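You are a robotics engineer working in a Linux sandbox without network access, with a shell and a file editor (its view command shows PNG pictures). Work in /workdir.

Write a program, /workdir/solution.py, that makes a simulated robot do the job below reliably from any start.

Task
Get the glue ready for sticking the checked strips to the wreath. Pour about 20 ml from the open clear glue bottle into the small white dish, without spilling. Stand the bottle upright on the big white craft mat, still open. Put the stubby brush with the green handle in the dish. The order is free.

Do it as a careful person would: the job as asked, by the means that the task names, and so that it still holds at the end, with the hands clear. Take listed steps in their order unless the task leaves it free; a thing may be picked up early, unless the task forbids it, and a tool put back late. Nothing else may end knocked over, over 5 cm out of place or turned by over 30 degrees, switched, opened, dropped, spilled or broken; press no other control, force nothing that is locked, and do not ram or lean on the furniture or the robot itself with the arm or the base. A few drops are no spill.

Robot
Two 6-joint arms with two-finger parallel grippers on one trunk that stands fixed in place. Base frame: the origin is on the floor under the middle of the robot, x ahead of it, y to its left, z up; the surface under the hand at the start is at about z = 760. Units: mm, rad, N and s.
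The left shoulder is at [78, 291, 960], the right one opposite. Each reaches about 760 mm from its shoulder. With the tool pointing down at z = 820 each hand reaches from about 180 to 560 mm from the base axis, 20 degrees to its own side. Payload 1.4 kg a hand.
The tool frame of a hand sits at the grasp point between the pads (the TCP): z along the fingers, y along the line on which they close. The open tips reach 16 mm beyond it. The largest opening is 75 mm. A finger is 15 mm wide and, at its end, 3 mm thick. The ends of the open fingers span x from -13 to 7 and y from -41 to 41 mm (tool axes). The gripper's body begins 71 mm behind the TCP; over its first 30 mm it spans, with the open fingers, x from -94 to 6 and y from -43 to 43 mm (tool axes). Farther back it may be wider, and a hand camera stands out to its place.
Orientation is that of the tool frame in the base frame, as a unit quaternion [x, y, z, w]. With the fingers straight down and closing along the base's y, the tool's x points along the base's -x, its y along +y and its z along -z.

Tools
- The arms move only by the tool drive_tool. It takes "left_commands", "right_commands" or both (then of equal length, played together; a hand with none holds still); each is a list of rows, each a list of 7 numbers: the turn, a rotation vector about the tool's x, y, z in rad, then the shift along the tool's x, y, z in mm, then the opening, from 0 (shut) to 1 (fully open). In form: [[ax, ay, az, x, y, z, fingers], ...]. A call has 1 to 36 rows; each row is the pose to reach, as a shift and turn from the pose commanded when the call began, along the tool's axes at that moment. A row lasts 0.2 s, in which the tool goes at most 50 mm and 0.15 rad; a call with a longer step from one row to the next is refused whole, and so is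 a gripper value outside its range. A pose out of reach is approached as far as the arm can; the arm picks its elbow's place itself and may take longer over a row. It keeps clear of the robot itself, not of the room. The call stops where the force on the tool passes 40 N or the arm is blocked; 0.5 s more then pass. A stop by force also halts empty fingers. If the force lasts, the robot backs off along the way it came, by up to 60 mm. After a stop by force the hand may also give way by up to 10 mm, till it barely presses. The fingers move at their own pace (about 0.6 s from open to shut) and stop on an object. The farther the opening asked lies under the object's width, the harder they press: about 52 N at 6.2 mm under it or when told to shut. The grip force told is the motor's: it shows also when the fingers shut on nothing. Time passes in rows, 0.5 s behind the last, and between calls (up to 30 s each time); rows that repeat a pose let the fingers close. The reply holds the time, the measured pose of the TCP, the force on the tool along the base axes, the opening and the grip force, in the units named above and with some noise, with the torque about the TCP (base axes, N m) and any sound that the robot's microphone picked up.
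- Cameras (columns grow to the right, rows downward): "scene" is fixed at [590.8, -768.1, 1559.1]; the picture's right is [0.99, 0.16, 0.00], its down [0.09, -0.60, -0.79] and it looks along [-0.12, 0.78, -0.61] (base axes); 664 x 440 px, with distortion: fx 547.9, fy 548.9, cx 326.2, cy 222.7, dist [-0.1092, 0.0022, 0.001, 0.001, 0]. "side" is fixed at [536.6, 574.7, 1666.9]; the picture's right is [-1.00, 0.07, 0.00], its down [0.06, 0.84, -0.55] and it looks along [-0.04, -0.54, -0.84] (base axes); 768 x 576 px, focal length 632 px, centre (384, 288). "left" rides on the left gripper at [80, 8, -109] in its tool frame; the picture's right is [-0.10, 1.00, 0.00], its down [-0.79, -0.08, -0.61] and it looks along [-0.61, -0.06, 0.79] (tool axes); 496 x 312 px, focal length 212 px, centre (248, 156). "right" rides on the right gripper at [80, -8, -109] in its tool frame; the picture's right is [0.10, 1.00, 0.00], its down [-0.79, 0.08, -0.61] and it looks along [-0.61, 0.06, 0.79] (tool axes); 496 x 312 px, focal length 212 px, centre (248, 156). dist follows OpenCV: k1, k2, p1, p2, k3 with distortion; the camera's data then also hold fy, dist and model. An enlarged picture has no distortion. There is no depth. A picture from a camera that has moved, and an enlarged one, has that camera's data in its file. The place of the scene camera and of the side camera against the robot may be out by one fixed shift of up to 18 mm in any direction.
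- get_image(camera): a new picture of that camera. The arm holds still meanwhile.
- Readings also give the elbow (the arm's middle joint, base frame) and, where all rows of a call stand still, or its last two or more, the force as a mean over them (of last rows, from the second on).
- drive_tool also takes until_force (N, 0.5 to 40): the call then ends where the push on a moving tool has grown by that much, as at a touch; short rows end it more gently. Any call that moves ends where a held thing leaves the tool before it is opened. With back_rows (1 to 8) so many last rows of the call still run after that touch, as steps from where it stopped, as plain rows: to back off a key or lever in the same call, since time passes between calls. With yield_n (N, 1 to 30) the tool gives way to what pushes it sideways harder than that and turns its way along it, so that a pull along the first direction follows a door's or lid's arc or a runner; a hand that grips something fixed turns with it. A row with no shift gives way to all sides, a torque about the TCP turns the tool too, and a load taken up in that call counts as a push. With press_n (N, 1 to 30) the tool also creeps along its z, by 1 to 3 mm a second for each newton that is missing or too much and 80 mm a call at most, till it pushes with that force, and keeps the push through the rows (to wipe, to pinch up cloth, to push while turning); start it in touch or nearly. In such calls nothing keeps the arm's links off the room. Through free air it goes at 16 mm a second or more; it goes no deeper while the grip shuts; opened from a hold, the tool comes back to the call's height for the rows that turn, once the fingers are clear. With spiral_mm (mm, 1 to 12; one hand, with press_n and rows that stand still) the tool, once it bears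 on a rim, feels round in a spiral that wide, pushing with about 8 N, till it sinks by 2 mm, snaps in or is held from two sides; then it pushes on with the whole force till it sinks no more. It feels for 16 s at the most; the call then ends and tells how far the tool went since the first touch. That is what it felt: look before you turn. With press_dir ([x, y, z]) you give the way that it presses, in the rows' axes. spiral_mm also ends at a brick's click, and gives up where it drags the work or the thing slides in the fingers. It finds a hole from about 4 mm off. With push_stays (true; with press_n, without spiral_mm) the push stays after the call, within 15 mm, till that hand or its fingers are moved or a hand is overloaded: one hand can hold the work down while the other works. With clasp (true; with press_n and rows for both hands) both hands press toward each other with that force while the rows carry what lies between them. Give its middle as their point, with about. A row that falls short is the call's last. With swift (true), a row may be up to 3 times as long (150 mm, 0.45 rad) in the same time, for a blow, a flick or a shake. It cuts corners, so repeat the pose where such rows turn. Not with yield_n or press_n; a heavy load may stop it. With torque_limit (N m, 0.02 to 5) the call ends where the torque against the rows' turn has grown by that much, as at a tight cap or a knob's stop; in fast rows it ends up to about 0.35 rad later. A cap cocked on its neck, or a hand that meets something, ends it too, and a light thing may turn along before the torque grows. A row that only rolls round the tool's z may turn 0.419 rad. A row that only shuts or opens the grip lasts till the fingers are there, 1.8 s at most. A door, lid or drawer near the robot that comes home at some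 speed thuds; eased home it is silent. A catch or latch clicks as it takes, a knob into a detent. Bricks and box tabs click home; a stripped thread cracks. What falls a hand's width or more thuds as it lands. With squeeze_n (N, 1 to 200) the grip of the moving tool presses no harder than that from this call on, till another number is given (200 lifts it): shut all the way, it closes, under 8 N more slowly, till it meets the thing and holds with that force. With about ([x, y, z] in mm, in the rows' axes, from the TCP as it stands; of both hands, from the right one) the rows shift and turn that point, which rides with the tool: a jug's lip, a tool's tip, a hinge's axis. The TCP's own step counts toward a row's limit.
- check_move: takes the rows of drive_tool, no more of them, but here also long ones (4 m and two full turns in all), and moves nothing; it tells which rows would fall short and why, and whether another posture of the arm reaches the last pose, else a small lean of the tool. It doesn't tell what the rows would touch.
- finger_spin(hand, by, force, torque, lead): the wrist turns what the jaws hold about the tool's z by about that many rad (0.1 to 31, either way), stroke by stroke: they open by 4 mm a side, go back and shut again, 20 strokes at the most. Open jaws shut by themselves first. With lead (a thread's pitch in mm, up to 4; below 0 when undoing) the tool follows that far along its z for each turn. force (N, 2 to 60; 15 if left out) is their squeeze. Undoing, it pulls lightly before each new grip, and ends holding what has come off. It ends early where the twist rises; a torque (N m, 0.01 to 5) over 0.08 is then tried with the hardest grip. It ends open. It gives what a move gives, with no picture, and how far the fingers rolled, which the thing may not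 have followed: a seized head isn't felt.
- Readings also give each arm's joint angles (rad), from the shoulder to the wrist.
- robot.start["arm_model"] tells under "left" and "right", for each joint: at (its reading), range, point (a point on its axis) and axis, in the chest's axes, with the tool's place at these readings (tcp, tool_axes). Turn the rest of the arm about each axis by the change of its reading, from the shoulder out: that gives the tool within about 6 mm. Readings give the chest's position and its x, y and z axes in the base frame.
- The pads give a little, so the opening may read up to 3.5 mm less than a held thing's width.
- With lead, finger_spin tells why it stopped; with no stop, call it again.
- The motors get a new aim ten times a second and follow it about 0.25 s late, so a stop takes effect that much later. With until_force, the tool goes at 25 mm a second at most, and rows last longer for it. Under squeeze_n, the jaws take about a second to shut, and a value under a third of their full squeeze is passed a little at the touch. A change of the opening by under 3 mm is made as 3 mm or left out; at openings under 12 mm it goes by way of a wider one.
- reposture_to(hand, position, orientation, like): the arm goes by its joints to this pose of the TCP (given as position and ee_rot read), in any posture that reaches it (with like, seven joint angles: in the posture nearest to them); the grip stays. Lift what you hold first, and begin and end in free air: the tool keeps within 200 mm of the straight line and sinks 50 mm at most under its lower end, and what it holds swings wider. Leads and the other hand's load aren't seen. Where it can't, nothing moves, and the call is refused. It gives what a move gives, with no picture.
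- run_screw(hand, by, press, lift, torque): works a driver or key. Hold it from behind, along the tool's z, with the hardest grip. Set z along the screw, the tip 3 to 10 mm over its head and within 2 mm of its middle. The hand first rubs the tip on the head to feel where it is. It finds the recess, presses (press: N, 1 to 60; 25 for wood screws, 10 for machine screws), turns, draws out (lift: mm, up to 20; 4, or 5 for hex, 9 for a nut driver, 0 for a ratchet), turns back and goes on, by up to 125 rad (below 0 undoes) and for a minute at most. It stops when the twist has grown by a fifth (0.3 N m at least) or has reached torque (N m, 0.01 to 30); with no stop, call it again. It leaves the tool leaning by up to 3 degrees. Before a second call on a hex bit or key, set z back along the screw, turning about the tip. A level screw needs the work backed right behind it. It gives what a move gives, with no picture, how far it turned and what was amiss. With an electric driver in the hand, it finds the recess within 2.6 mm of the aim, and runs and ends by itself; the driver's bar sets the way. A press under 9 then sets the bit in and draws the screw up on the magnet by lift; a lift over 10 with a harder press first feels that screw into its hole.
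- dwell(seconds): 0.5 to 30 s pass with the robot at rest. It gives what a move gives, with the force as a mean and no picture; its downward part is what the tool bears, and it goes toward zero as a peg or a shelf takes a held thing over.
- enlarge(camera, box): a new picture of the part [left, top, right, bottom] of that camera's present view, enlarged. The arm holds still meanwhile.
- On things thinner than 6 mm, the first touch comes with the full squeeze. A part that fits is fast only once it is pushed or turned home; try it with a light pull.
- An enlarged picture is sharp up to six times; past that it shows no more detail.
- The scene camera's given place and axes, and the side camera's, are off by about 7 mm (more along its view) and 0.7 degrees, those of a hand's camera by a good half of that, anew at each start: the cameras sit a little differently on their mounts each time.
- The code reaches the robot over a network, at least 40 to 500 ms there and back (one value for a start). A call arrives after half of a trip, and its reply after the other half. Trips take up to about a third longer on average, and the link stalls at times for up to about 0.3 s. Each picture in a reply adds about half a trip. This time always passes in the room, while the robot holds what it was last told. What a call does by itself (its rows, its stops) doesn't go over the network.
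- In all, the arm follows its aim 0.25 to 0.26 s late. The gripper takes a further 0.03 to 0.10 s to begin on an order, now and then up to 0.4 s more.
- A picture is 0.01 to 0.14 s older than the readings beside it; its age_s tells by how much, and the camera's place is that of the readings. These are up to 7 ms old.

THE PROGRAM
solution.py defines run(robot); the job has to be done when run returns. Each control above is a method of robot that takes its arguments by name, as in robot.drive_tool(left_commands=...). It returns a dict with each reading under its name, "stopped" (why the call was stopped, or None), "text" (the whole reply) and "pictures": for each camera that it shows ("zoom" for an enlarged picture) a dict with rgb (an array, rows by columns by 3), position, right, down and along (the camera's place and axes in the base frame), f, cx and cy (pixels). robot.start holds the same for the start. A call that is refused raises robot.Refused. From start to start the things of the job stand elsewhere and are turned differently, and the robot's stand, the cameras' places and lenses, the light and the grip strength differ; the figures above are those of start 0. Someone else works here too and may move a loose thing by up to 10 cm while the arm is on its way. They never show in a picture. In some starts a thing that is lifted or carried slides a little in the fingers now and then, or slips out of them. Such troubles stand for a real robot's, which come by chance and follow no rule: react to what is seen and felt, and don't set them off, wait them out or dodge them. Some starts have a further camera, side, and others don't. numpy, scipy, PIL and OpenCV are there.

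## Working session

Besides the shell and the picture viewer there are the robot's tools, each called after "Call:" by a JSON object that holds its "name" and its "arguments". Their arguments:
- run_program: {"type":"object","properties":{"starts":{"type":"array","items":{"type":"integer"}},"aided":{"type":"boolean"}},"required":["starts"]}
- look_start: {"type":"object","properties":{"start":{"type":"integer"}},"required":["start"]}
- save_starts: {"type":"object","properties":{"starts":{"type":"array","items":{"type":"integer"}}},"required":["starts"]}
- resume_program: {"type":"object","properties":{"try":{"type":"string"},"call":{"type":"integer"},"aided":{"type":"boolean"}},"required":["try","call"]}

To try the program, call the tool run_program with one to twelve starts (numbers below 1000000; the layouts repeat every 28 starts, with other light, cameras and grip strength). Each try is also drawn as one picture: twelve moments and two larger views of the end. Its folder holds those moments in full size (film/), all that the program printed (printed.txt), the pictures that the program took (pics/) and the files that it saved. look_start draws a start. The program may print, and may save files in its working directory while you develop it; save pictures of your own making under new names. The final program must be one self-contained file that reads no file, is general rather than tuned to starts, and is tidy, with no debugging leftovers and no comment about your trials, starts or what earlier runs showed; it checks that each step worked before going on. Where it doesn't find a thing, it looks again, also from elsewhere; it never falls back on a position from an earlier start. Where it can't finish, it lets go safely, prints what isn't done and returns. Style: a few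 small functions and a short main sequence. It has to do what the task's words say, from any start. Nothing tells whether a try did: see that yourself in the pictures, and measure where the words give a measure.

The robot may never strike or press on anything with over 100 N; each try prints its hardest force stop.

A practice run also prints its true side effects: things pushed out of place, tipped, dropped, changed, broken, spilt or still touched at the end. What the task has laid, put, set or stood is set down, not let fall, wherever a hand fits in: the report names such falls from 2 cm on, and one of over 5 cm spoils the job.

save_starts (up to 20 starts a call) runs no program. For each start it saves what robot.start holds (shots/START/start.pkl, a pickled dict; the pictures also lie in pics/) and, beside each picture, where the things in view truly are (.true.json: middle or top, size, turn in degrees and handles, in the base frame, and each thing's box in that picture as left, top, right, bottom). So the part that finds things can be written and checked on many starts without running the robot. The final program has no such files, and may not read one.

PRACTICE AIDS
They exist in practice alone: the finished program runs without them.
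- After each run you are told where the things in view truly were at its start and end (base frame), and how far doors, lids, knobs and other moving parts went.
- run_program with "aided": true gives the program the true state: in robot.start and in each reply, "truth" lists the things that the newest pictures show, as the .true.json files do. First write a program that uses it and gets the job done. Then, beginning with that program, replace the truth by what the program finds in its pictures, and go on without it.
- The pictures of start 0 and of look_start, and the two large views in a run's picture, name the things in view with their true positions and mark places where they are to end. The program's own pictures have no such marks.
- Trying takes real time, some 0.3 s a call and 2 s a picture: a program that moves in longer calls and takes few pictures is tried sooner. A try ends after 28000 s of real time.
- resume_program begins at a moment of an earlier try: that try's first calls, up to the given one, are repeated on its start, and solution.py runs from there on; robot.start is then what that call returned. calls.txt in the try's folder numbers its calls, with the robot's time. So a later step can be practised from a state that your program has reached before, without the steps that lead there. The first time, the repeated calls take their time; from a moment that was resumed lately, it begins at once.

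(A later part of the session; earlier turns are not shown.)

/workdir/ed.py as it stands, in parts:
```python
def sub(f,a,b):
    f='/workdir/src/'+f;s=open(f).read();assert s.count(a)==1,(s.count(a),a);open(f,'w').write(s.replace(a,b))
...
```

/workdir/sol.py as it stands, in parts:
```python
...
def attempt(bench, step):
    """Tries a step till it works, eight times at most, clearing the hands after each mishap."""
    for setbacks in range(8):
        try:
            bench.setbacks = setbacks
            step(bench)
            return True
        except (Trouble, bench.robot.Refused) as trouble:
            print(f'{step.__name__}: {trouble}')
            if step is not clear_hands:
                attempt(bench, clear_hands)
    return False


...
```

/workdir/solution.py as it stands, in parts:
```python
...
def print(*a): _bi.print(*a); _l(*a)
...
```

View /workdir/v/a.png

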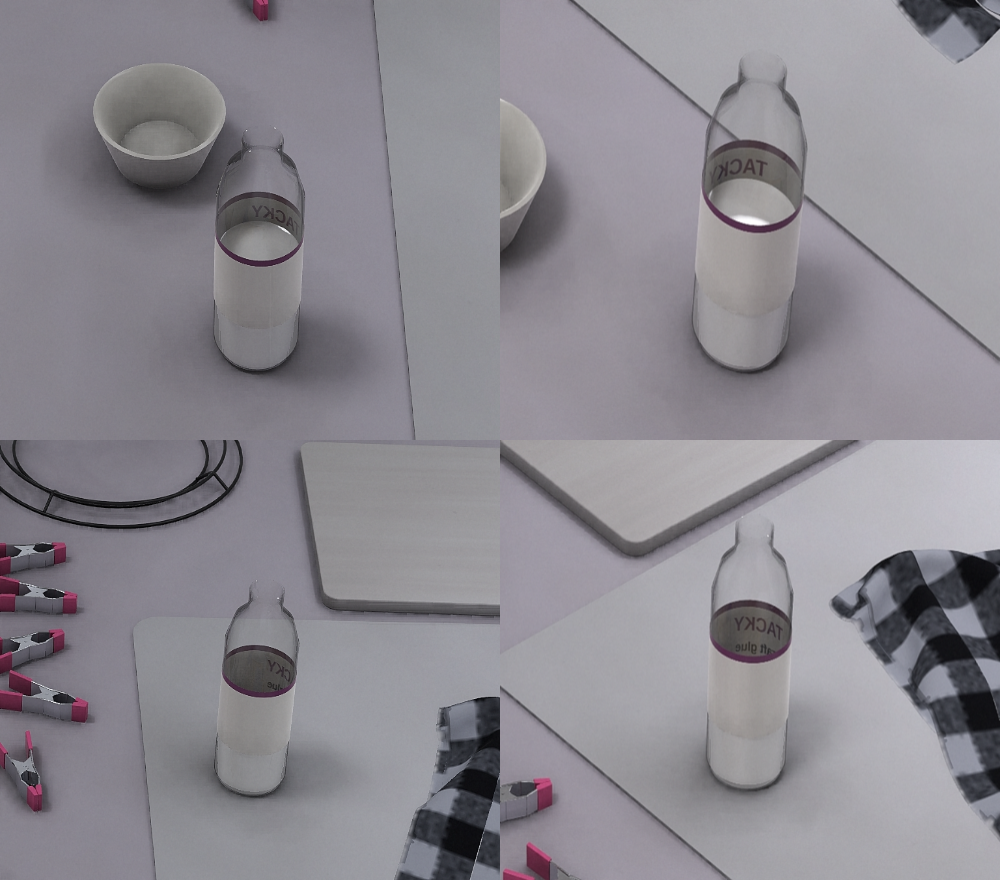

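```bash
cd /workdir; cat src/a_geometry.py src/b_vision.py
```

```text
"""Pours 20 ml of glue into the dish, stands the bottle on the mat and puts the brush in the dish.

Lengths are in mm. A pose is a 4 x 4 frame, and a hold is the tool's frame within a thing's frame.
"""
import cv2
import numpy as np
from numpy.linalg import inv, norm
from scipy import ndimage, optimize
from scipy.spatial.transform import Rotation

X, Y, Z = np.eye(3)
TABLE = 760.
PORTION = 20.
BOTTLE_RADIUS, BOTTLE_HEIGHT, PURPLE_BAND = 22.5, 116., 66.
BOTTLE_PROFILE = [82, 94, 98, 104.5, 107], [22.5, 19.6, 18, 12, 10.2]
DISH_RADIUS, DISH_HEIGHT = 37.3, 28.5
MAT_SIZE = np.array([638., 429.])
CLUTTER_HEIGHT, CAP_HEIGHT = 28., 38.

SHOULDERS = {'left': np.array([60., 300, 960]), 'right': np.array([60., -300, 960])}
UPPER_ARM, FOREARM, WRIST, ELBOW_OFFSET = 264., 252.2, 74., .2402
JOINT_RANGE = np.array([[-2.5, -1.536, .035, -1.536, -1.536, -2.059], [2.5, 2.059, 3.054, 1.536, 1.536, 2.059]])
CROSSBAR_MIDDLE, CROSSBAR_HALF = np.array([45., 0, 827]), np.array([115., 436, 37])
WIDE_OPEN, SAG = 75., 6.


class Trouble(Exception):
    """A step did not work."""


# ---------------------------------------------------------------- frames and kinematics

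def at(position):
    """Frames that only shift."""
    frame = np.tile(np.eye(4), np.shape(position)[:-1] + (1, 1))
    frame[..., :3, 3] = position
    return frame


def turn(axis, degrees):
    """Frames that only turn."""
    frame = np.tile(np.eye(4), (np.size(degrees), 1, 1))
    frame[:, :3, :3] = Rotation.from_rotvec(np.outer(np.radians(degrees), axis)).as_matrix()
    return frame.reshape(np.shape(degrees) + (4, 4))


def origin(frame):
    return frame[..., :3, 3]


def carry(frame, points):
    """Points of a frame in the coordinates that the frame is given in."""
    return points @ np.swapaxes(frame[..., :3, :3], -1, -2) + origin(frame)[..., None, :]


def angle_between(frame, other):
    return Rotation.from_matrix((inv(frame) @ other)[..., :3, :3]).magnitude()


def lifted(poses, *heights):
    """Each of the poses at each of the heights above it."""
    return at(np.outer(heights, Z)) @ poses[..., None, :, :]


def bearing(angle):
    return np.stack([np.cos(angle), np.sin(angle), np.zeros_like(angle)], -1)


def mesh(*axes):
    """Every combination of the values, one to a row."""
    return np.stack(np.meshgrid(*axes, indexing='ij'), -1).reshape(-1, len(axes))


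def inverse(side, tool):
    """Joint angles for tool poses, and the play left to the limits (mm of reach, 0.01 rad of a joint)."""
    x, y, z = (tool[..., :3, k] for k in range(3))
    hand = origin(tool) - 166.3 * z - 44 * x - SHOULDERS[side]
    yaw = np.arctan2(hand[..., 1], hand[..., 0])
    out = bearing(yaw)
    swing = np.arcsin(np.clip(z[..., 1] * out[..., 0] - z[..., 0] * out[..., 1], -1, 1))
    dip = (np.arctan2(-z[..., 2], (z * out).sum(-1)) + 2) % (2 * np.pi) - 2
    ahead = norm(hand[..., :2], axis=-1) - 20 - WRIST * np.cos(dip)
    above = hand[..., 2] + WRIST * np.sin(dip)
    span = np.hypot(ahead, above)
    bend = np.arccos(np.clip((span ** 2 - UPPER_ARM ** 2 - FOREARM ** 2) / (2 * UPPER_ARM * FOREARM), -1, 1))
    lift = np.arctan2(ahead, above) - np.arctan2(FOREARM * np.sin(bend), UPPER_ARM + FOREARM * np.cos(bend))
    under = -np.sin(dip)[..., None] * out - np.cos(dip)[..., None] * Z
    roll = np.arctan2(-(y * under).sum(-1), (x * under).sum(-1))
    elbow = bend + ELBOW_OFFSET
    joints = np.stack([yaw, lift, elbow, dip + np.pi / 2 - lift - elbow, swing, roll], -1)
    play = 100 * np.minimum(joints - JOINT_RANGE[0], JOINT_RANGE[1] - joints).min(-1)
    return joints, np.minimum(play, UPPER_ARM + FOREARM - span)


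def forward(side, joints):
    """Tool poses for joint angles, and the middles of six balls round the elbow, forearm and wrist."""
    yaw, lift, bend, flex, swing, roll = np.moveaxis(joints, -1, 0)
    out = bearing(yaw)

    def link(lean):
        return np.sin(lean)[..., None] * out + np.cos(lean)[..., None] * Z

    elbow = SHOULDERS[side] + 20 * out + UPPER_ARM * link(lift)
    wrist = elbow + FOREARM * link(lift + bend - ELBOW_OFFSET)
    lean = lift + bend + flex
    hand = wrist + WRIST * link(lean)
    tool = (at(hand) @ turn(Z, np.degrees(yaw)) @ turn(Y, np.degrees(lean)) @ turn(X, -np.degrees(swing))
            @ turn(Z, np.degrees(roll)) @ at([44, 0, 166.3]))
    forearm = [wrist + share * (elbow - wrist) for share in (0, .3, .65, 1)]
    return tool, np.stack([hand, hand + 58 * link(lean - np.pi / 2), *forearm], -2)


def hand_balls(opening):
    """Rows of x, y, z and radius that fill the hand, the four at the fingertips first."""
    finger = np.array([[-3, 3, 10, 7], [-5, 8, -12, 13], [-8, 13, -45, 17], [-35, 10, -40, 16],
                       [-65, 9, -52, 13], [-90, 9, -52, 12]]) + [0, opening / 2, 0, 0]
    half = np.vstack([finger, [[-15, 27, -82, 26], [-72, 27, -82, 26]]])
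    middle = [[-44, 0, -115, 34], [25, 0, -113, 12], [55, 0, -113, 12], [86, 0, -118, 21]]
    return np.vstack([np.hstack([half, half * [1, -1, 1, 1]]).reshape(-1, 4), middle])


def from_crossbar(points):
    """How far points are from the bar that carries the robot's shoulders."""
    return norm(np.maximum(np.abs(points - CROSSBAR_MIDDLE) - CROSSBAR_HALF, 0), axis=-1)


def behind_crossbar(eye, points):
    """Whether the crossbar comes between the eye and the points."""
    low, high = ((CROSSBAR_MIDDLE + side * (CROSSBAR_HALF + 8) - eye) / (points - eye + 1e-6) for side in (-1, 1))
    return np.minimum(low, high).max(-1).clip(0) < np.maximum(low, high).min(-1).clip(None, 1)


def between(start, goal):
    """Close-set poses along the straight way."""
    share = np.linspace(0, 1, 200)
    twist = Rotation.from_matrix(start[:3, :3].T @ goal[:3, :3]).as_rotvec()
    return at(share[:, None] * (origin(goal) - origin(start))) @ start @ turn(twist, np.degrees(share))


def paced(path, stride):
    """Thins close-set poses to steps of at most this many mm, with a radian counting as 350."""
    length = np.cumsum(np.maximum(norm(origin(path[1:] - path[:-1]), axis=1), 350 * angle_between(path[1:], path[:-1])))
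    marks = np.linspace(0, length[-1], int(length[-1] / stride) + 2)[1:]
    return path[1:][np.searchsorted(length, marks - 1e-9)]


# ---------------------------------------------------------------- pictures

CELL = 2.
GROUND = mesh(np.arange(-100, 1100, CELL), np.arange(-1000, 1000, CELL), [TABLE]).reshape(600, 1000, 3)


def blur(image, sigma):
    return cv2.GaussianBlur(image, (0, 0), sigma)


def project(picture, points):
    """Column and row of points in a picture."""
    rays = points - picture['position']
    depth = np.maximum(rays @ picture['along'], 1)
    x, y = rays @ picture['right'] / depth, rays @ picture['down'] / depth
    k1, k2 = picture.get('dist', (0, 0))[:2]
    square = np.minimum(x * x + y * y, 2)
    bulge = 1 + k1 * square + k2 * square ** 2
    return np.stack([picture['cx'] - .5 + picture['f'] * x * bulge,
                     picture['cy'] - .5 + picture.get('fy', picture['f']) * y * bulge], -1)


def sample(image, pixels):
    """The image's values at pixels given as column and row; not a number outside it."""
    count = pixels.size // 2
    block = np.resize(pixels.astype(np.float32), (count // 1024 + 1, 1024, 2))
    values = cv2.remap(image, block, None, cv2.INTER_LINEAR, borderValue=(np.nan,) * 4)
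    return values.reshape(-1, *image.shape[2:])[:count].reshape(pixels.shape[:-1] + image.shape[2:])


def shades(picture, sigma=.7):
    """Lightness, greenness and warmth as logarithms, so that light and colour cast only add a constant."""
    red, green, blue = np.moveaxis(np.log(blur(picture['rgb'].astype(np.float32), sigma) + 12), -1, 0)
    return np.dstack([(red + green + blue) / 3, green - (red + blue) / 2, red - blue])


def edges(picture, sigma):
    """Edge directions as doubled angles, faint edges counting nearly as much as strong ones; and purple lines on white."""
    light, green, warm = cv2.split(shades(picture, max(.6, sigma / 2)))
    slopes = [cv2.Sobel(layer, cv2.CV_32F, 1, 0) + 1j * cv2.Sobel(layer, cv2.CV_32F, 0, 1)
              for layer in (light / 8, blur(green, sigma) * 3 / 8)]
    doubled, energy = sum(s * s for s in slopes), sum(np.abs(s) ** 2 for s in slopes)
    scale = np.sqrt(blur(energy, sigma) * blur(energy, 3 * sigma)) + (.012 / max(1, sigma / 1.2)) ** 2
    gaudy = np.maximum(np.maximum(green - np.median(green), np.abs(warm - np.median(warm)) / 3) - .12, 0)
    purple = blur(np.clip((blur(green - 3 * gaudy, 3 * sigma) - green) * 12, -.5, 1), sigma)
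    return np.dstack([blur(doubled.real, sigma) / scale, blur(doubled.imag, sigma) / scale, purple])


def arc(radius, height, span, count, weight=1.):
    """Radius, height, angle from the viewer and weight of points on a level arc, as the outlines give them."""
    return radius, height, np.radians(span) * (2 * np.arange(count) + 1 - count) / count, weight


def dish_outline(away, above):
    return [arc(DISH_RADIUS, DISH_HEIGHT, 180, 36)]


def bottle_outline(away, above, overhead=2.3):
    """What shows of the bottle from so far away and above; from overhead it is rings, with no further ring outside."""
    def brim(angle, weight=1., beyond=0):
        lean, leans = np.arctan2(22 - away * np.cos(angle), above - 90), [-.01, .01, .22, .26, .32, .7, .8]
        return (np.interp(lean, leans, [22, 22.5, 22.5, 19.6, 18.6, 18, 12]) + beyond,
                np.interp(lean, leans, [1.5, 82, 82, 94, 97, 98, 104.5]), angle, weight)

    def sides(heights):
        radius, upper, lower = (np.interp(heights + step, *BOTTLE_PROFILE) for step in (0, .5, -.5))
        graze = np.arccos(np.clip((radius + (upper - lower) * (above - heights)) / away, -1, 1))
        return [(radius, heights, graze, 1.), (radius, heights, -graze, 1.)]

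    steepness = np.median((above - 90) / np.maximum(away, 1))
    if steepness > overhead:
        around = np.arange(28) * np.pi / 14
        return [brim(around, 2), brim(around[::2], -1.3, 1.9), brim(around[1::2], -1.3, 3.1),
                arc(10.2, BOTTLE_HEIGHT, 180, 20, 1.5), arc(9.2, 106, 180, 10)]
    shoulder = [brim(np.radians(np.linspace(100, 260, 17)))] if steepness > .33 else sides(np.linspace(86, 113, 8))
    return [*shoulder, *sides(np.linspace(8, 80, 7)), arc(22.6, PURPLE_BAND, 80, 14), arc(21.5, 1.5, 70, 6),
            arc(10.2, BOTTLE_HEIGHT, 180, 10)]


def held_bottle_outline(away, above):
    return bottle_outline(away, above, 1.2)


def likeness(picture, field, outline, frames):
    """How well a round thing's outline lies on the picture's edges, for each of its frames."""
    if len(frames) > 4000:
        return np.concatenate([likeness(picture, field, outline, half) for half in np.array_split(frames, 2)])
    eye = np.einsum('nji,nj->ni', frames[:, :3, :3], picture['position'] - origin(frames))
    away = norm(eye[:, :2], axis=1, keepdims=True)
    parts = [np.broadcast_arrays(*part, away)[:4] for part in outline(away, eye[:, 2:])]
    radius, height, angle, weight = np.concatenate(parts, -1)
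    angle = angle + np.arctan2(eye[:, 1:2], eye[:, :1])
    points, further = (carry(frames, radius[..., None] * bearing(angle + step) + height[..., None] * Z) for step in (0, .002))
    pixels = project(picture, points)
    along = weight * np.exp(2j * np.angle((project(picture, further) - pixels) @ [1, 1j]))
    match = (sample(field, pixels) * np.stack([-along.real, -along.imag, 2 * (height == PURPLE_BAND)], -1)).sum(-1)
    if norm(eye, axis=1).max() < 500:
        match[behind_crossbar(picture['position'], points)] = np.nan
    return np.nansum(match, 1) / np.maximum(np.isfinite(match).sum(1), .6 * match.shape[1])


def locate(picture, outline, guess, reach, lean=0.):
    """The best frame of a round thing within reach (x, y, z) and lean (degrees) of the guess, and its likeness."""
    middle = at(np.concatenate([np.ravel(part[1]) for part in outline(*np.full((2, 1, 1), 200.))]).mean() * Z)
    scale = picture['f'] / norm(origin(guess @ middle) - picture['position'])
    limits, random = np.r_[reach, lean, lean] + 1e-9, np.random.default_rng(0)

    def frames(steps):
        frame = at(steps[:, :3])
        frame[:, :3, :3] = Rotation.from_rotvec(np.c_[steps[:, 3:], 0 * steps[:, 0]], degrees=True).as_matrix()
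        return guess @ middle @ frame @ inv(middle)

    def scores(steps, field):
        fits = likeness(picture, field, outline, frames(steps.reshape(-1, 5)))
        return fits.reshape(steps.shape[:-1]) - (steps / limits) ** 2 @ [0, 0, .15, .05, .05]

    pitch = 4 if max(reach) > 30 else 2
    axes = [step * np.arange(-(half // step), half // step + 1) for half, step in zip(reach, (pitch, pitch, 4))]
    steps = mesh(*axes, [0.], [0.])
    coarse = scores(steps, edges(picture, max(1, .4 * pitch * scale))).reshape([len(axis) for axis in axes])
    best = steps[np.argsort(-np.where(coarse == ndimage.maximum_filter(coarse, 3), coarse, coarse - .1), None)[:24]]
    for width, count in (1.1, 24), (.7, 8), (.45, 3):
        field = edges(picture, max(1, width * scale))
        for _ in range(6):
            tries = best[:count, None] + random.normal(size=(1000 // count, 5)) * 3 * width * random.random((1000 // count, 1)) ** 2
            tries = np.clip(np.hstack([best[:count, None], tries]), -limits, limits)
            fits = scores(tries, field)
            best = tries[np.arange(count), fits.argmax(1)][np.argsort(-fits.max(1))]
    return frames(best)[0], fits.max()


def top_view(picture, height):
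    """The shades over GROUND at this height above it: zero for bare table, and -2 out of sight."""
    view = sample(shades(picture), project(picture, GROUND + height * Z))
    light, green = view[..., 0], ndimage.uniform_filter(np.nan_to_num(view[..., 1]), 7)
    near = (np.abs(GROUND[..., :2] - [450, 0]) < [250, 450]).all(-1) & np.isfinite(light)
    near = near if near.any() else np.isfinite(light)
    lit = near & (light > np.percentile(light[near], 90) - .6)
    bare = lit & (green < np.percentile(green[lit], 40))
    return cv2.split(np.nan_to_num(view - np.median(view[bare], axis=0), nan=-2))


def look_up(chart, points):
    """The values of a chart over GROUND under the points."""
    cells = np.clip((points[..., :2] - GROUND[0, 0, :2]) / CELL + .5, 0, np.array(chart.shape[:2]) - 1).astype(int)
    return chart[cells[..., 0], cells[..., 1]]


def distance_from(mask):
    return CELL * np.minimum(cv2.distanceTransform((~mask).astype(np.uint8), cv2.DIST_L2, 5), 500)


def find_clutter(picture):
    """Where anything but smooth table or mat is seen, or nothing at all."""
    light, green, warm = top_view(picture, 2)
    rough = blur(np.abs(light - blur(light, 3)), 3)
    plain = (light > -1) & (np.abs(blur(green, 2)) < .09) & (np.abs(blur(warm, 2)) < .16)
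    return ~plain | (rough > .012 + 2 * np.median(rough[plain]))


def find_caps(picture):
    """Where small white things stand on the table."""
    light, green, warm = top_view(picture, 10)
    white = blur(np.where(light > -.7, np.clip(green, -.01, .045), np.float32(.045)), 2.5)
    ring = np.abs(np.hypot(*np.ogrid[-16:17, -16:17]) - 15) < .5
    around = (cv2.dilate(white, ring.astype(np.uint8)) + 2 * cv2.filter2D(white, -1, ring / ring.sum())) / 3
    return (white - around > .02) & (blur(light, 2) > -.5) & (blur(np.abs(warm), 2) < .12)


def find_mat(picture):
    """The mat's frame, with x along its length, and how well a cool white oblong of its size fits there."""
    light, green, warm = top_view(picture, 2)
    green = blur(green, 2)
    plain = (light > -.6) & (np.abs(warm) < .25) & (np.abs(green) < .09)
    pale = np.where(plain, np.clip(np.minimum(green - .018, .016 - blur(warm, 2)) / .01, -1, 1), np.float32(0))[::2, ::2]
    ahead = np.float32((norm(GROUND[..., :2], axis=-1) < 900) & (GROUND[..., 0] > 400))[::2, ::2]
    size = (MAT_SIZE / 4).astype(int)
    best = 0, None
    for angle in range(0, 180, 2):
        warp = cv2.getRotationMatrix2D((250, 150), angle, 1) + [[0, 0, 0], [0, 0, 100]]
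        turned = cv2.warpAffine(pale, warp, (500, 500))
        inner, whole, outer = (cv2.boxFilter(turned, -1, (size + rim).tolist(), normalize=False) for rim in (-16, 0, 16))
        fits = whole + 3 * (2 * whole - inner - outer)
        _, fit, _, cell = cv2.minMaxLoc(fits * cv2.warpAffine(ahead, warp, (500, 500)))
        column, row = (cv2.invertAffineTransform(warp) @ [*cell, 1]).round().astype(int)
        if fit > best[0]:
            best = fit, at(GROUND[2 * row, 2 * column]) @ turn(Z, 90 - angle)
    return best[1], best[0] / size.prod()


def brush_colours(picture, height):
    """Where the teal of the brush's handle is seen, and where the straw of its bristles."""
    _, green, warm = top_view(picture, height)
    return (green > .13) & (warm < -.8 * green) & (warm > -2.4 * green), (warm > .06) & (warm + green > .19) & (warm < 3.5 * green)


def find_brush(picture, height=0.):
    """The brush's frame (under its handle, x toward the bristles) and how well its colours fit there."""
    teal, straw = brush_colours(picture, height + 7)
    hidden = .3 * (behind_crossbar(picture['position'], GROUND) & (GROUND[..., 0] > 80))
    chart = blur(np.dstack([np.maximum(teal, hidden), np.maximum(straw, hidden), teal | straw]), 1.2)
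    plan = mesh(np.arange(-25, 60, 4), np.arange(-22, 23, 4), [0])
    along, across = plan[:, 0], np.abs(plan[:, 1])
    parts = np.c_[(np.abs(along) < 20) & (across < 15 - .2 * np.abs(along)), (np.abs(along - 39) < 15) & (across < 15),
                  (np.abs(along - 17) > 40) | (across > 20)]
    frames = [at([0, 0, TABLE])[None]]
    for colour, middle in (teal, 0), (straw, 39):
        blobs = ndimage.label(colour)[0]
        for blob in np.flatnonzero(np.abs(np.bincount(blobs.ravel()) * CELL ** 2 - 1300) < 1100):
            frames.append(at(GROUND[blobs == blob].mean(0)) @ turn(Z, np.arange(0, 360, 8)) @ at(-middle * X))
    frames, nudges = np.vstack(frames), mesh(*[np.arange(-3, 4)] * 3)
    for step in 3, 1.5, .7, 0:
        handle, bristles, outside = (look_up(chart, carry(frames, plan)) * parts / parts.sum(0)).sum(1).T
        fits = .55 * (handle + np.minimum(bristles, 4 * handle)) - outside
        best = frames[fits.argmax()]
        frames = best @ at(step * nudges * (X + Y) + 17 * X) @ turn(Z, 2 * step * nudges[:, 2]) @ at(-17 * X)
    return at(height * Z) @ best, fits.max()


def find_bottle(picture):
    return locate(picture, bottle_outline, at([450, 0, TABLE]), (380, 600, 0))


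def find_dish(picture):
    return locate(picture, dish_outline, at([450, 0, TABLE]), (380, 600, 0))


FINDERS = {'bottle': (find_bottle, .5), 'dish': (find_dish, .8), 'mat': (find_mat, .5), 'brush': (find_brush, .5)}


def gauge(picture, dish):
    """How much whiter the dish's floor is than its wall, and the ml it holds if glue covers that floor."""
    way = np.arange(-20, 22, .25)
    depth = np.maximum(way, 0)
    radius = 23 + np.minimum(way, 0) + .52 * depth
    sight = origin(dish) - picture['position']
    spokes = bearing(np.arctan2(sight[1], sight[0]) + np.radians(np.arange(-80, 81, 2)))[:, None]
    points = carry(dish, radius[:, None] * spokes + (4.5 + depth[:, None]) * Z)
    white = sample(shades(picture), project(picture, points)) @ [1, 0, -3]
    steps = np.nan_to_num(white[:, :-12] - white[:, 12:])
    shore = np.median(way[6 + steps.argmax(1)][np.isfinite(white[:, -1])])
    volumes = np.cumsum(np.pi * radius ** 2 * np.gradient(depth)) / 1000
    return np.nanmean(white[:, way < -2]) - np.nanmedian(white[:, way > 17]), np.interp(shore, way, volumes)
```

```bash
cd /workdir; cat src/c_arm.py
```

```text
# ---------------------------------------------------------------- the arms and what they have seen

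GRIP_WIDTHS = {'bottle': (34, 50), 'brush': (8, 36)}
THING_BALLS = {'bottle': np.array([[0, 0, 20, 23], [0, 0, 50, 23], [0, 0, 80, 22], [0, 0, 106, 12]]),
               'brush': np.array([[-8, 0, 7, 14], [18, 0, 7, 14], [42, 0, 7, 14]]),
               'dish': np.c_[DISH_RADIUS * bearing(np.arange(12) * np.pi / 6) + DISH_HEIGHT * Z, np.ones(12)]}


def loaded_hand(name, hold):
    thing = THING_BALLS[name]
    return np.vstack([hand_balls(GRIP_WIDTHS[name][1] - 5), np.c_[carry(inv(hold), thing[:, :3]), thing[:, 3]]])


def liking(ease):
    """More ease is better, but ever less so."""
    return np.minimum(ease, 25 * np.tanh(ease / 25))


class Arm:
    """One arm: its measured pose, the pose it was last told, what it holds, and the poses it could not reach."""

    def __init__(self, robot, side):
        self.robot, self.side = robot, side
        self.opening, self.balks = WIDE_OPEN, []
        self.held = self.hold = self.taken_at = self.taken_width = None
        self.read(robot.start)
        self.aim, picture = self.pose, robot.start['pictures'][side]
        self.camera = {**picture, 'position': origin(inv(self.pose) @ at(picture['position'])),
                       **{axis: picture[axis] @ self.pose[:3, :3] for axis in ('right', 'down', 'along')}}

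    def read(self, reply):
        self.pose = at(reply[f'{self.side}_position'])
        self.pose[:3, :3] = Rotation.from_quat(reply[f'{self.side}_ee_rot']).as_matrix()
        self.width = reply[f'{self.side}_gripper_width']

    def here(self):
        """The measured place with the told axes; starting every move from it takes out the sag."""
        return at(origin(self.pose) - origin(self.aim)) @ self.aim

    def play(self, poses, **options):
        """Drives through the poses in one call, and tells whether the last was reached."""
        steps = inv(self.here()) @ np.vstack([paced(between(self.here(), poses[0]), 45), poses[1:]])
        rows = np.c_[Rotation.from_matrix(steps[:, :3, :3]).as_rotvec(), origin(steps), [self.opening / WIDE_OPEN] * len(steps)]
        reply = self.robot.drive_tool(**{f'{self.side}_commands': rows.tolist()}, **options)
        self.read(reply)
        miss, limited = norm(origin(poses[-1] - self.pose)), 'out of reach' in reply['text']
        astray = angle_between(poses[-1], self.pose) > np.radians(4) and not limited
        self.aim = self.pose if reply['stopped'] or astray and not options else poses[-1]
        if self.held and (self.width < GRIP_WIDTHS[self.held][0] or 'left the tool' in reply['text']):
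            name, self.held = self.held, None
            raise Trouble(f'the {name} left the fingers')
        arrived = not reply['stopped'] and miss < (16 if limited else 50)
        if limited and not arrived and not reply['stopped']:
            self.balks.append(poses[-1])
        return arrived

    def follow(self, path, stride):
        poses = paced(path, stride)
        for part in np.array_split(poses, len(poses) // 25 + 1):
            if not self.play(part):
                raise Trouble(f'the {self.side} arm was held up')

    def glide(self, goal, stride=15):
        self.follow(between(self.here(), goal), stride)

    def settle(self, goal, tolerance, stride=10):
        """Goes straight to the goal and nudges the tool till the readings agree."""
        for _ in range(4):
            self.glide(goal, stride)
            if norm(origin(self.pose) - origin(goal)) < tolerance:
                return

    def rise(self, height):
        """Lifts a lower tool straight up to this height over the table, as far as the arm can."""
        lack = TABLE + height - origin(self.pose)[2]
        if lack > 20:
            self.play(paced(between(self.here(), at(lack * Z) @ self.here()), 12))

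    def press(self, poses, **options):
        """Drives through the poses while the tool creeps down till it bears lightly on something."""
        return self.play(poses, press_n=3, press_dir=(-Z @ self.aim[:3, :3]).tolist(), **options)

    def touch_down(self, depth):
        """Lowers the tool, by about this depth at most, till it sinks no more."""
        lowest = origin(self.pose)[2] - depth
        while origin(self.pose)[2] > lowest:
            before = origin(self.pose)[2]
            self.press(np.array([self.here()] * 18))
            if origin(self.pose)[2] > before - 2:
                return
        raise Trouble('nothing was felt under the hand')

    def open(self, opening=WIDE_OPEN):
        self.opening, self.held = opening, None
        self.play(self.here()[None])

    def grip(self, name, hold):
        self.opening = 0
        if name == 'brush':
            self.press(np.array([self.here()] * 12), squeeze_n=5)
        else:
            self.play(self.here()[None], squeeze_n=25)
        narrowest, widest = GRIP_WIDTHS[name]
        if not narrowest < self.width < widest:
            raise Trouble(f'the fingers missed the {name}')
        self.held, self.hold, self.taken_at, self.taken_width = name, hold, self.here() @ inv(hold), self.width

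    def losing_grip(self):
        return self.width < self.taken_width - 1.8

    def look(self):
        return self.robot.get_image(camera=self.side)['pictures'][self.side]

    def body(self):
        """Balls that fill the hand and what it holds."""
        return loaded_hand(self.held, self.hold) if self.held else hand_balls(self.opening)


class Bench:
    """The robot and its chart of the table. The hands find the charted things shifted by the offset."""

    def __init__(self, robot):
        self.robot = robot
        self.arms = [Arm(robot, side) for side in SHOULDERS]
        self.things, self.obstacles, self.offset, self.eye = {}, {}, np.zeros(3), np.zeros(3)
        self.poured, self.tipped, self.dry_floor, self.brush_arm = 0., 0., None, None
        self.misses, self.setbacks = 0, 0

    def place(self, name):
        return at(self.offset) @ self.things[name]

    def ease(self, arm, tools, body, floor=-50):
        """The mm that each tool pose leaves to the joints' limits, the robot, the table and what is on it."""
        joints, play = inverse(arm.side, tools)
        for balk in arm.balks:
            play = np.minimum(play, norm((tools - balk) @ [0, 0, 100, 1], axis=-1) - 30)
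        within = play > 0
        if not within.any():
            return play - 20
        centres = np.hstack([carry(tools[within], body[:, :3]), forward(arm.side, joints[within])[1]])
        radii = np.r_[body[:, 3], 34, 40, 42, 34, 34, 45]
        fingertips, forearm = np.arange(len(radii)) < 4, np.arange(len(radii)) >= len(radii) - 3
        charted = centres - self.offset
        height = charted[..., 2] - TABLE
        gaps = [from_crossbar(centres) - 5 * fingertips, height - floor, height + 50 * fingertips]
        gaps += [norm((centres - shoulder)[..., :2], axis=-1) - 50 + 500 * forearm for shoulder in SHOULDERS.values()]
        for name, (distance, top) in self.obstacles.items():
            above = height - top + 70 * fingertips * (name == 'clutter')
            gaps.append(np.hypot(look_up(distance, charted), np.maximum(above, 0)))
        gaps = np.vstack([(np.array(gaps) - radii).min(-1), 1.5 * play[within]])
        play = play - 20
        play[within] = -4 * np.logaddexp.reduce(-gaps / 4)
        return play

    def view(self, arm, name, tools):
        """The share of the thing that the hand camera would see from each tool pose."""
        marks, body = carry(inv(tools) @ self.place(name), THING_BALLS[name][:, :3]), arm.body()
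        middle = np.array([arm.camera['cx'], arm.camera['cy']])
        seen = (np.abs(project(arm.camera, marks) - middle) < middle - 16).all(-1)
        for share in np.linspace(.3, 1, 20):
            points = arm.camera['position'] + share * (marks - arm.camera['position'])
            seen &= (norm(points[..., None, :] - body[:, :3], axis=-1) > body[:, 3]).all(-1)
            seen &= from_crossbar(carry(tools, points)) > 6
        return seen.mean(-1)

    def viewpoints(self, arm, name, near):
        """Takes the hand in turn to three places round about this pose, those that show the thing best."""
        shifts = mesh(np.arange(-90, 91, 15), np.arange(-90, 91, 15), [0, 20])
        tools = at(shifts) @ near
        view = ndimage.uniform_filter(self.view(arm, name, tools).reshape(13, 13, 2), (3, 3, 1)).ravel()
        merit = 80 * view + 3 * np.minimum(self.ease(arm, tools, arm.body()), 10) - norm(shifts, axis=1) / 3
        for _ in range(3):
            self.travel(arm, tools[merit.argmax()])
            yield arm.look()
            merit[norm(shifts - shifts[merit.argmax()], axis=1) < 50] = -np.inf

    def travel(self, arm, goal):
        """Takes the tool to the goal by the joints, bending the way round whatever is near."""
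        share = np.linspace(0, 1, 241)[:, None, None]
        bulges = np.random.default_rng(0).normal(size=(500, 6)) * np.linspace(0, .7, 500)[:, None]
        start, end = inverse(arm.side, arm.here())[0], inverse(arm.side, goal)[0]
        ways = start + share * (end - start) + 4 * share * (1 - share) * bulges
        tools = forward(arm.side, ways[::10])[0]
        ease = self.ease(arm, tools, arm.body(), CAP_HEIGHT if arm.held else BOTTLE_HEIGHT)
        if arm.held == 'bottle':
            ease = np.minimum(ease, 3 * (58 - np.degrees(np.arccos(np.clip((tools @ inv(arm.hold))[..., 2, 2], -1, 1)))))
        slack = 100 * share[::10, 0]
        lack = (np.minimum(np.minimum(ease[0] + slack, ease[-1] + slack[::-1]), 30) - ease).max(0)
        best = (lack + 8 * norm(bulges, axis=1)).argmin()
        if lack[best] > 25:
            raise Trouble(f'the {arm.side} arm has no clear way')
        arm.follow(forward(arm.side, ways[:, best])[0], 25 if arm.held else 36)

    def park(self, arm):
        """Swings an empty arm up and back beside its shoulder, out of the cameras' sight."""
        rest = forward(arm.side, np.array([1.9 * np.sign(SHOULDERS[arm.side][1]), -.2, 2, 1.15, 0, 0]))[0]
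        if not arm.held and norm(origin(arm.pose) - origin(rest)) > 40:
            arm.rise(180)
            self.travel(arm, rest)

    def fixed_views(self):
        for arm in self.arms:
            self.park(arm)
        for camera in sorted({'scene', 'side'} & set(self.robot.start['pictures'])):
            yield self.robot.get_image(camera=camera)['pictures'][camera]

    def hand_views(self):
        for arm in self.arms:
            outward = np.sign(SHOULDERS[arm.side][1])
            for yaw in [] if arm.held else [.9, .2, -.5]:
                self.travel(arm, forward(arm.side, np.array([outward * yaw, .15, 1.35, 1.4, 0, 0]))[0])
                yield arm.look()
            self.park(arm)

    def survey(self, *names):
        """Finds the things and charts the table, with the hand cameras too if the fixed ones aren't sure."""
        pictures, frames, sureness, thorough = [], [], [], self.misses % 3 == 2
        for views in self.fixed_views, self.hand_views:
            for picture in views():
                found = [FINDERS[name][0](picture) for name in names]
                pictures.append(picture)
                frames.append([frame for frame, _ in found])
                sureness.append([score / FINDERS[name][1] for name, (_, score) in zip(names, found)])
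                if min(sureness[-1]) > 1.25 and not thorough:
                    break
            missing = [name for name, sure in zip(names, np.max(sureness, 0)) if sure < 1]
            if not missing and not thorough:
                break
        for arm in self.arms:
            self.park(arm)
        if missing:
            raise Trouble(f'the {missing[0]} was not found')
        main = np.min(sureness, 1).argmax()
        sources = np.where(sureness[main] >= np.maximum(.7 * np.max(sureness, 0), 1), main, np.argmax(sureness, 0))
        self.things = {name: frames[sources[k]][k] for k, name in enumerate(names)}
        trusted = not self.misses and np.allclose(self.eye, pictures[main]['position'])
        self.offset, self.eye = SAG * Z + trusted * self.offset * (X + Y), pictures[main]['position']
        self.obstacles = {'clutter': (distance_from(find_clutter(pictures[main])), CLUTTER_HEIGHT)}
        self.chart_caps(pictures[main])
        if 'mat' not in names:
            self.fence()

    def fence(self):
        """Charts the bottle and the dish as things to keep clear of."""
        for name, radius, top in ('bottle', BOTTLE_RADIUS + 10, BOTTLE_HEIGHT), ('dish', DISH_RADIUS, DISH_HEIGHT):
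            self.obstacles[name] = norm(GROUND - origin(self.things[name]), axis=-1) - radius, top

    def chart_caps(self, picture):
        caps = find_caps(picture)
        for name, middle, radius in ('bottle', 0, 25), ('dish', 0, 45), ('brush', 18, 38):
            if name in self.things:
                caps &= norm(GROUND - origin(self.things[name] @ at(middle * X)), axis=-1) > radius
        known = self.obstacles.get('caps', (np.inf,))[0]
        self.obstacles['caps'] = np.minimum(known, distance_from(caps) - 5), CAP_HEIGHT

    def sight(self, arm, name, reach, near=None):
        """Finds a thing again with the hand camera, from here or from near a pose; gives the picture and its frame."""
        expected, least = self.place(name), {'bottle': .55, 'dish': .65, 'brush': .45}[name]
        for picture in [arm.look()] if near is None else self.viewpoints(arm, name, near):
            if name == 'brush':
                frame, score = find_brush(picture, self.offset[2])
            else:
                frame, score = locate(picture, bottle_outline if name == 'bottle' else dish_outline, expected, (reach, reach, 24), 7)
            if score > least and norm(origin(frame) - origin(expected)) < 1.5 * reach:
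                self.rechart(name, frame)
                if not arm.held and reach > 40:
                    self.chart_caps({**picture, 'position': picture['position'] - self.offset})
                if name == 'brush' and norm(origin(frame) - origin(self.place('dish'))) < 150:
                    self.rechart_dish(picture)
                return picture, frame
        self.misses += 1
        raise Trouble(f'the {name} is not where it was seen')

    def rechart(self, name, frame):
        """Takes the way from a thing's charted place to this frame as more offset or, if it is too long, as a move."""
        anchor = at({'bottle': PURPLE_BAND, 'dish': DISH_HEIGHT, 'brush': 0}[name] * Z)
        shift = origin(frame @ anchor) - origin(self.place(name) @ anchor)
        moved = shift * (X + Y) * (norm((self.offset + shift)[:2]) > 42)
        self.offset = self.offset + shift - moved
        if name == 'bottle':
            self.offset[2] = np.clip(self.offset[2], SAG - 12, SAG + 16)
        self.things[name] = at(-self.offset) @ frame if name == 'brush' else at(moved) @ self.things[name]

    def rechart_dish(self, picture):
        """Moves the dish on the chart to where a hand's picture shows it, if it does."""
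        frame, score = locate(picture, dish_outline, self.place('dish'), (30, 30, 4))
        if score > .75:
            self.things['dish'] = at((origin(frame) - origin(self.place('dish'))) * (X + Y)) @ self.things['dish']
            self.fence()

    def whim(self, count):
        """Small random costs, so that a step that keeps failing is tried in other ways."""
        return np.random.default_rng(self.setbacks).random(count) * 5 * (self.setbacks > 1)

    def rate(self, arm, name, ways, body):
        """The ease and the merit of each way, given as a row of tool poses in the thing's frame."""
        tools = self.place(name) @ ways
        ease = self.ease(arm, tools, body).min(1)
        return ease, liking(ease) - 20 * (1 - self.view(arm, name, tools[:, :3]).mean(1))

    def hover(self, arm, name, ways, body, cost=0):
        """Takes the best way to its first pose and looks, till the choice stands; gives the way's number."""
        choice = None
        for _ in range(4):
            ease, merit = self.rate(arm, name, ways, body)
            merit -= cost + self.whim(len(merit))
            if choice is not None and (ease[choice] > 12 or merit[choice] > merit.max() - 3):
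                break
            choice = merit.argmax()
            self.sight(arm, name, 52, self.place(name) @ ways[choice, 0])
        self.misses = 0
        if ease[choice] < -14:
            raise Trouble(f'the {name} is out of reach')
        return choice
```

```bash
cd /workdir; python3 - <<'E'
from ed import *
sub('src/e_main.py','eight times at most','twelve times at most')
sub('src/e_main.py','in range(8):','in range(12):')
E
./mk.sh; cp sol.py solution.py; cp sol.py sol_v11.py; python3 lint.py; grep -n "twelve\|range(12)" solution.py; grep -n "open(\|truth\|import " solution.py; tail -12 solution.py
```

```text
unused run
dish_outline away
dish_outline above
1115 138
397:               'dish': np.c_[DISH_RADIUS * bearing(np.arange(12) * np.pi / 6) + DISH_HEIGHT * Z, np.ones(12)]}
5:import cv2
6:import numpy as np
7:from numpy.linalg import inv, norm
8:from scipy import ndimage, optimize
9:from scipy.spatial.transform import Rotation
484:    def open(self, opening=WIDE_OPEN):
841:    arm.open()
1039:    arm.open(AJAR)
1090:            arm.open(AJAR if arm.width < GRIP_WIDTHS['bottle'][0] else WIDE_OPEN)
            print(f'{step.__name__}: {trouble}')
            if step is not clear_hands:
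                attempt(bench, clear_hands)
    return False


def run(robot):
    bench = Bench(robot)
    for step in pour_glue, stand_bottle, put_brush, clear_hands:
        if not attempt(bench, step):
            print('Not done:', step.__name__.replace('_', ' '))
    print(f'The dish holds about {bench.poured:.1f} ml of glue.')
Traceback (most recent call last):
  File "<stdin>", line 2, in <module>
  File "/workdir/ed.py", line 2, in sub
    f='/workdir/src/'+f;s=open(f).read();assert s.count(a)==1,(s.count(a),a);open(f,'w').write(s.replace(a,b))
                          ~~~~^^^
FileNotFoundError: [Errno 2] No such file or directory: '/workdir/src/src/e_main.py'
```

```bash
cd /workdir; grep -c "optimize" sol.py; python3 - <<'E'
from ed import *
sub('e_main.py','eight times at most','twelve times at most')
sub('e_main.py','in range(8):','in range(12):')
E
grep -n "optimize" src/*.py dev.py dv.py
```

```text
1
src/a_geometry.py:8:from scipy import ndimage, optimize
```

```bash
cd /workdir; python3 - <<'E'
from ed import *
sub('a_geometry.py','from scipy import ndimage, optimize','from scipy import ndimage')
E
./mk.sh; cp sol.py solution.py; cp sol.py sol_v11.py; python3 lint.py; grep -n "twelve\|setbacks in" solution.py; python3 -c "import solution; print('ok')"; python3 -m pyflakes solution.py 2>&1 | head
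```

```text
unused run
dish_outline away
dish_outline above
1115 138
1096:    """Tries a step till it works, twelve times at most, clearing the hands after each mishap."""
1097:    for setbacks in range(12):
ok
python3.13: No module named pyflakes
```

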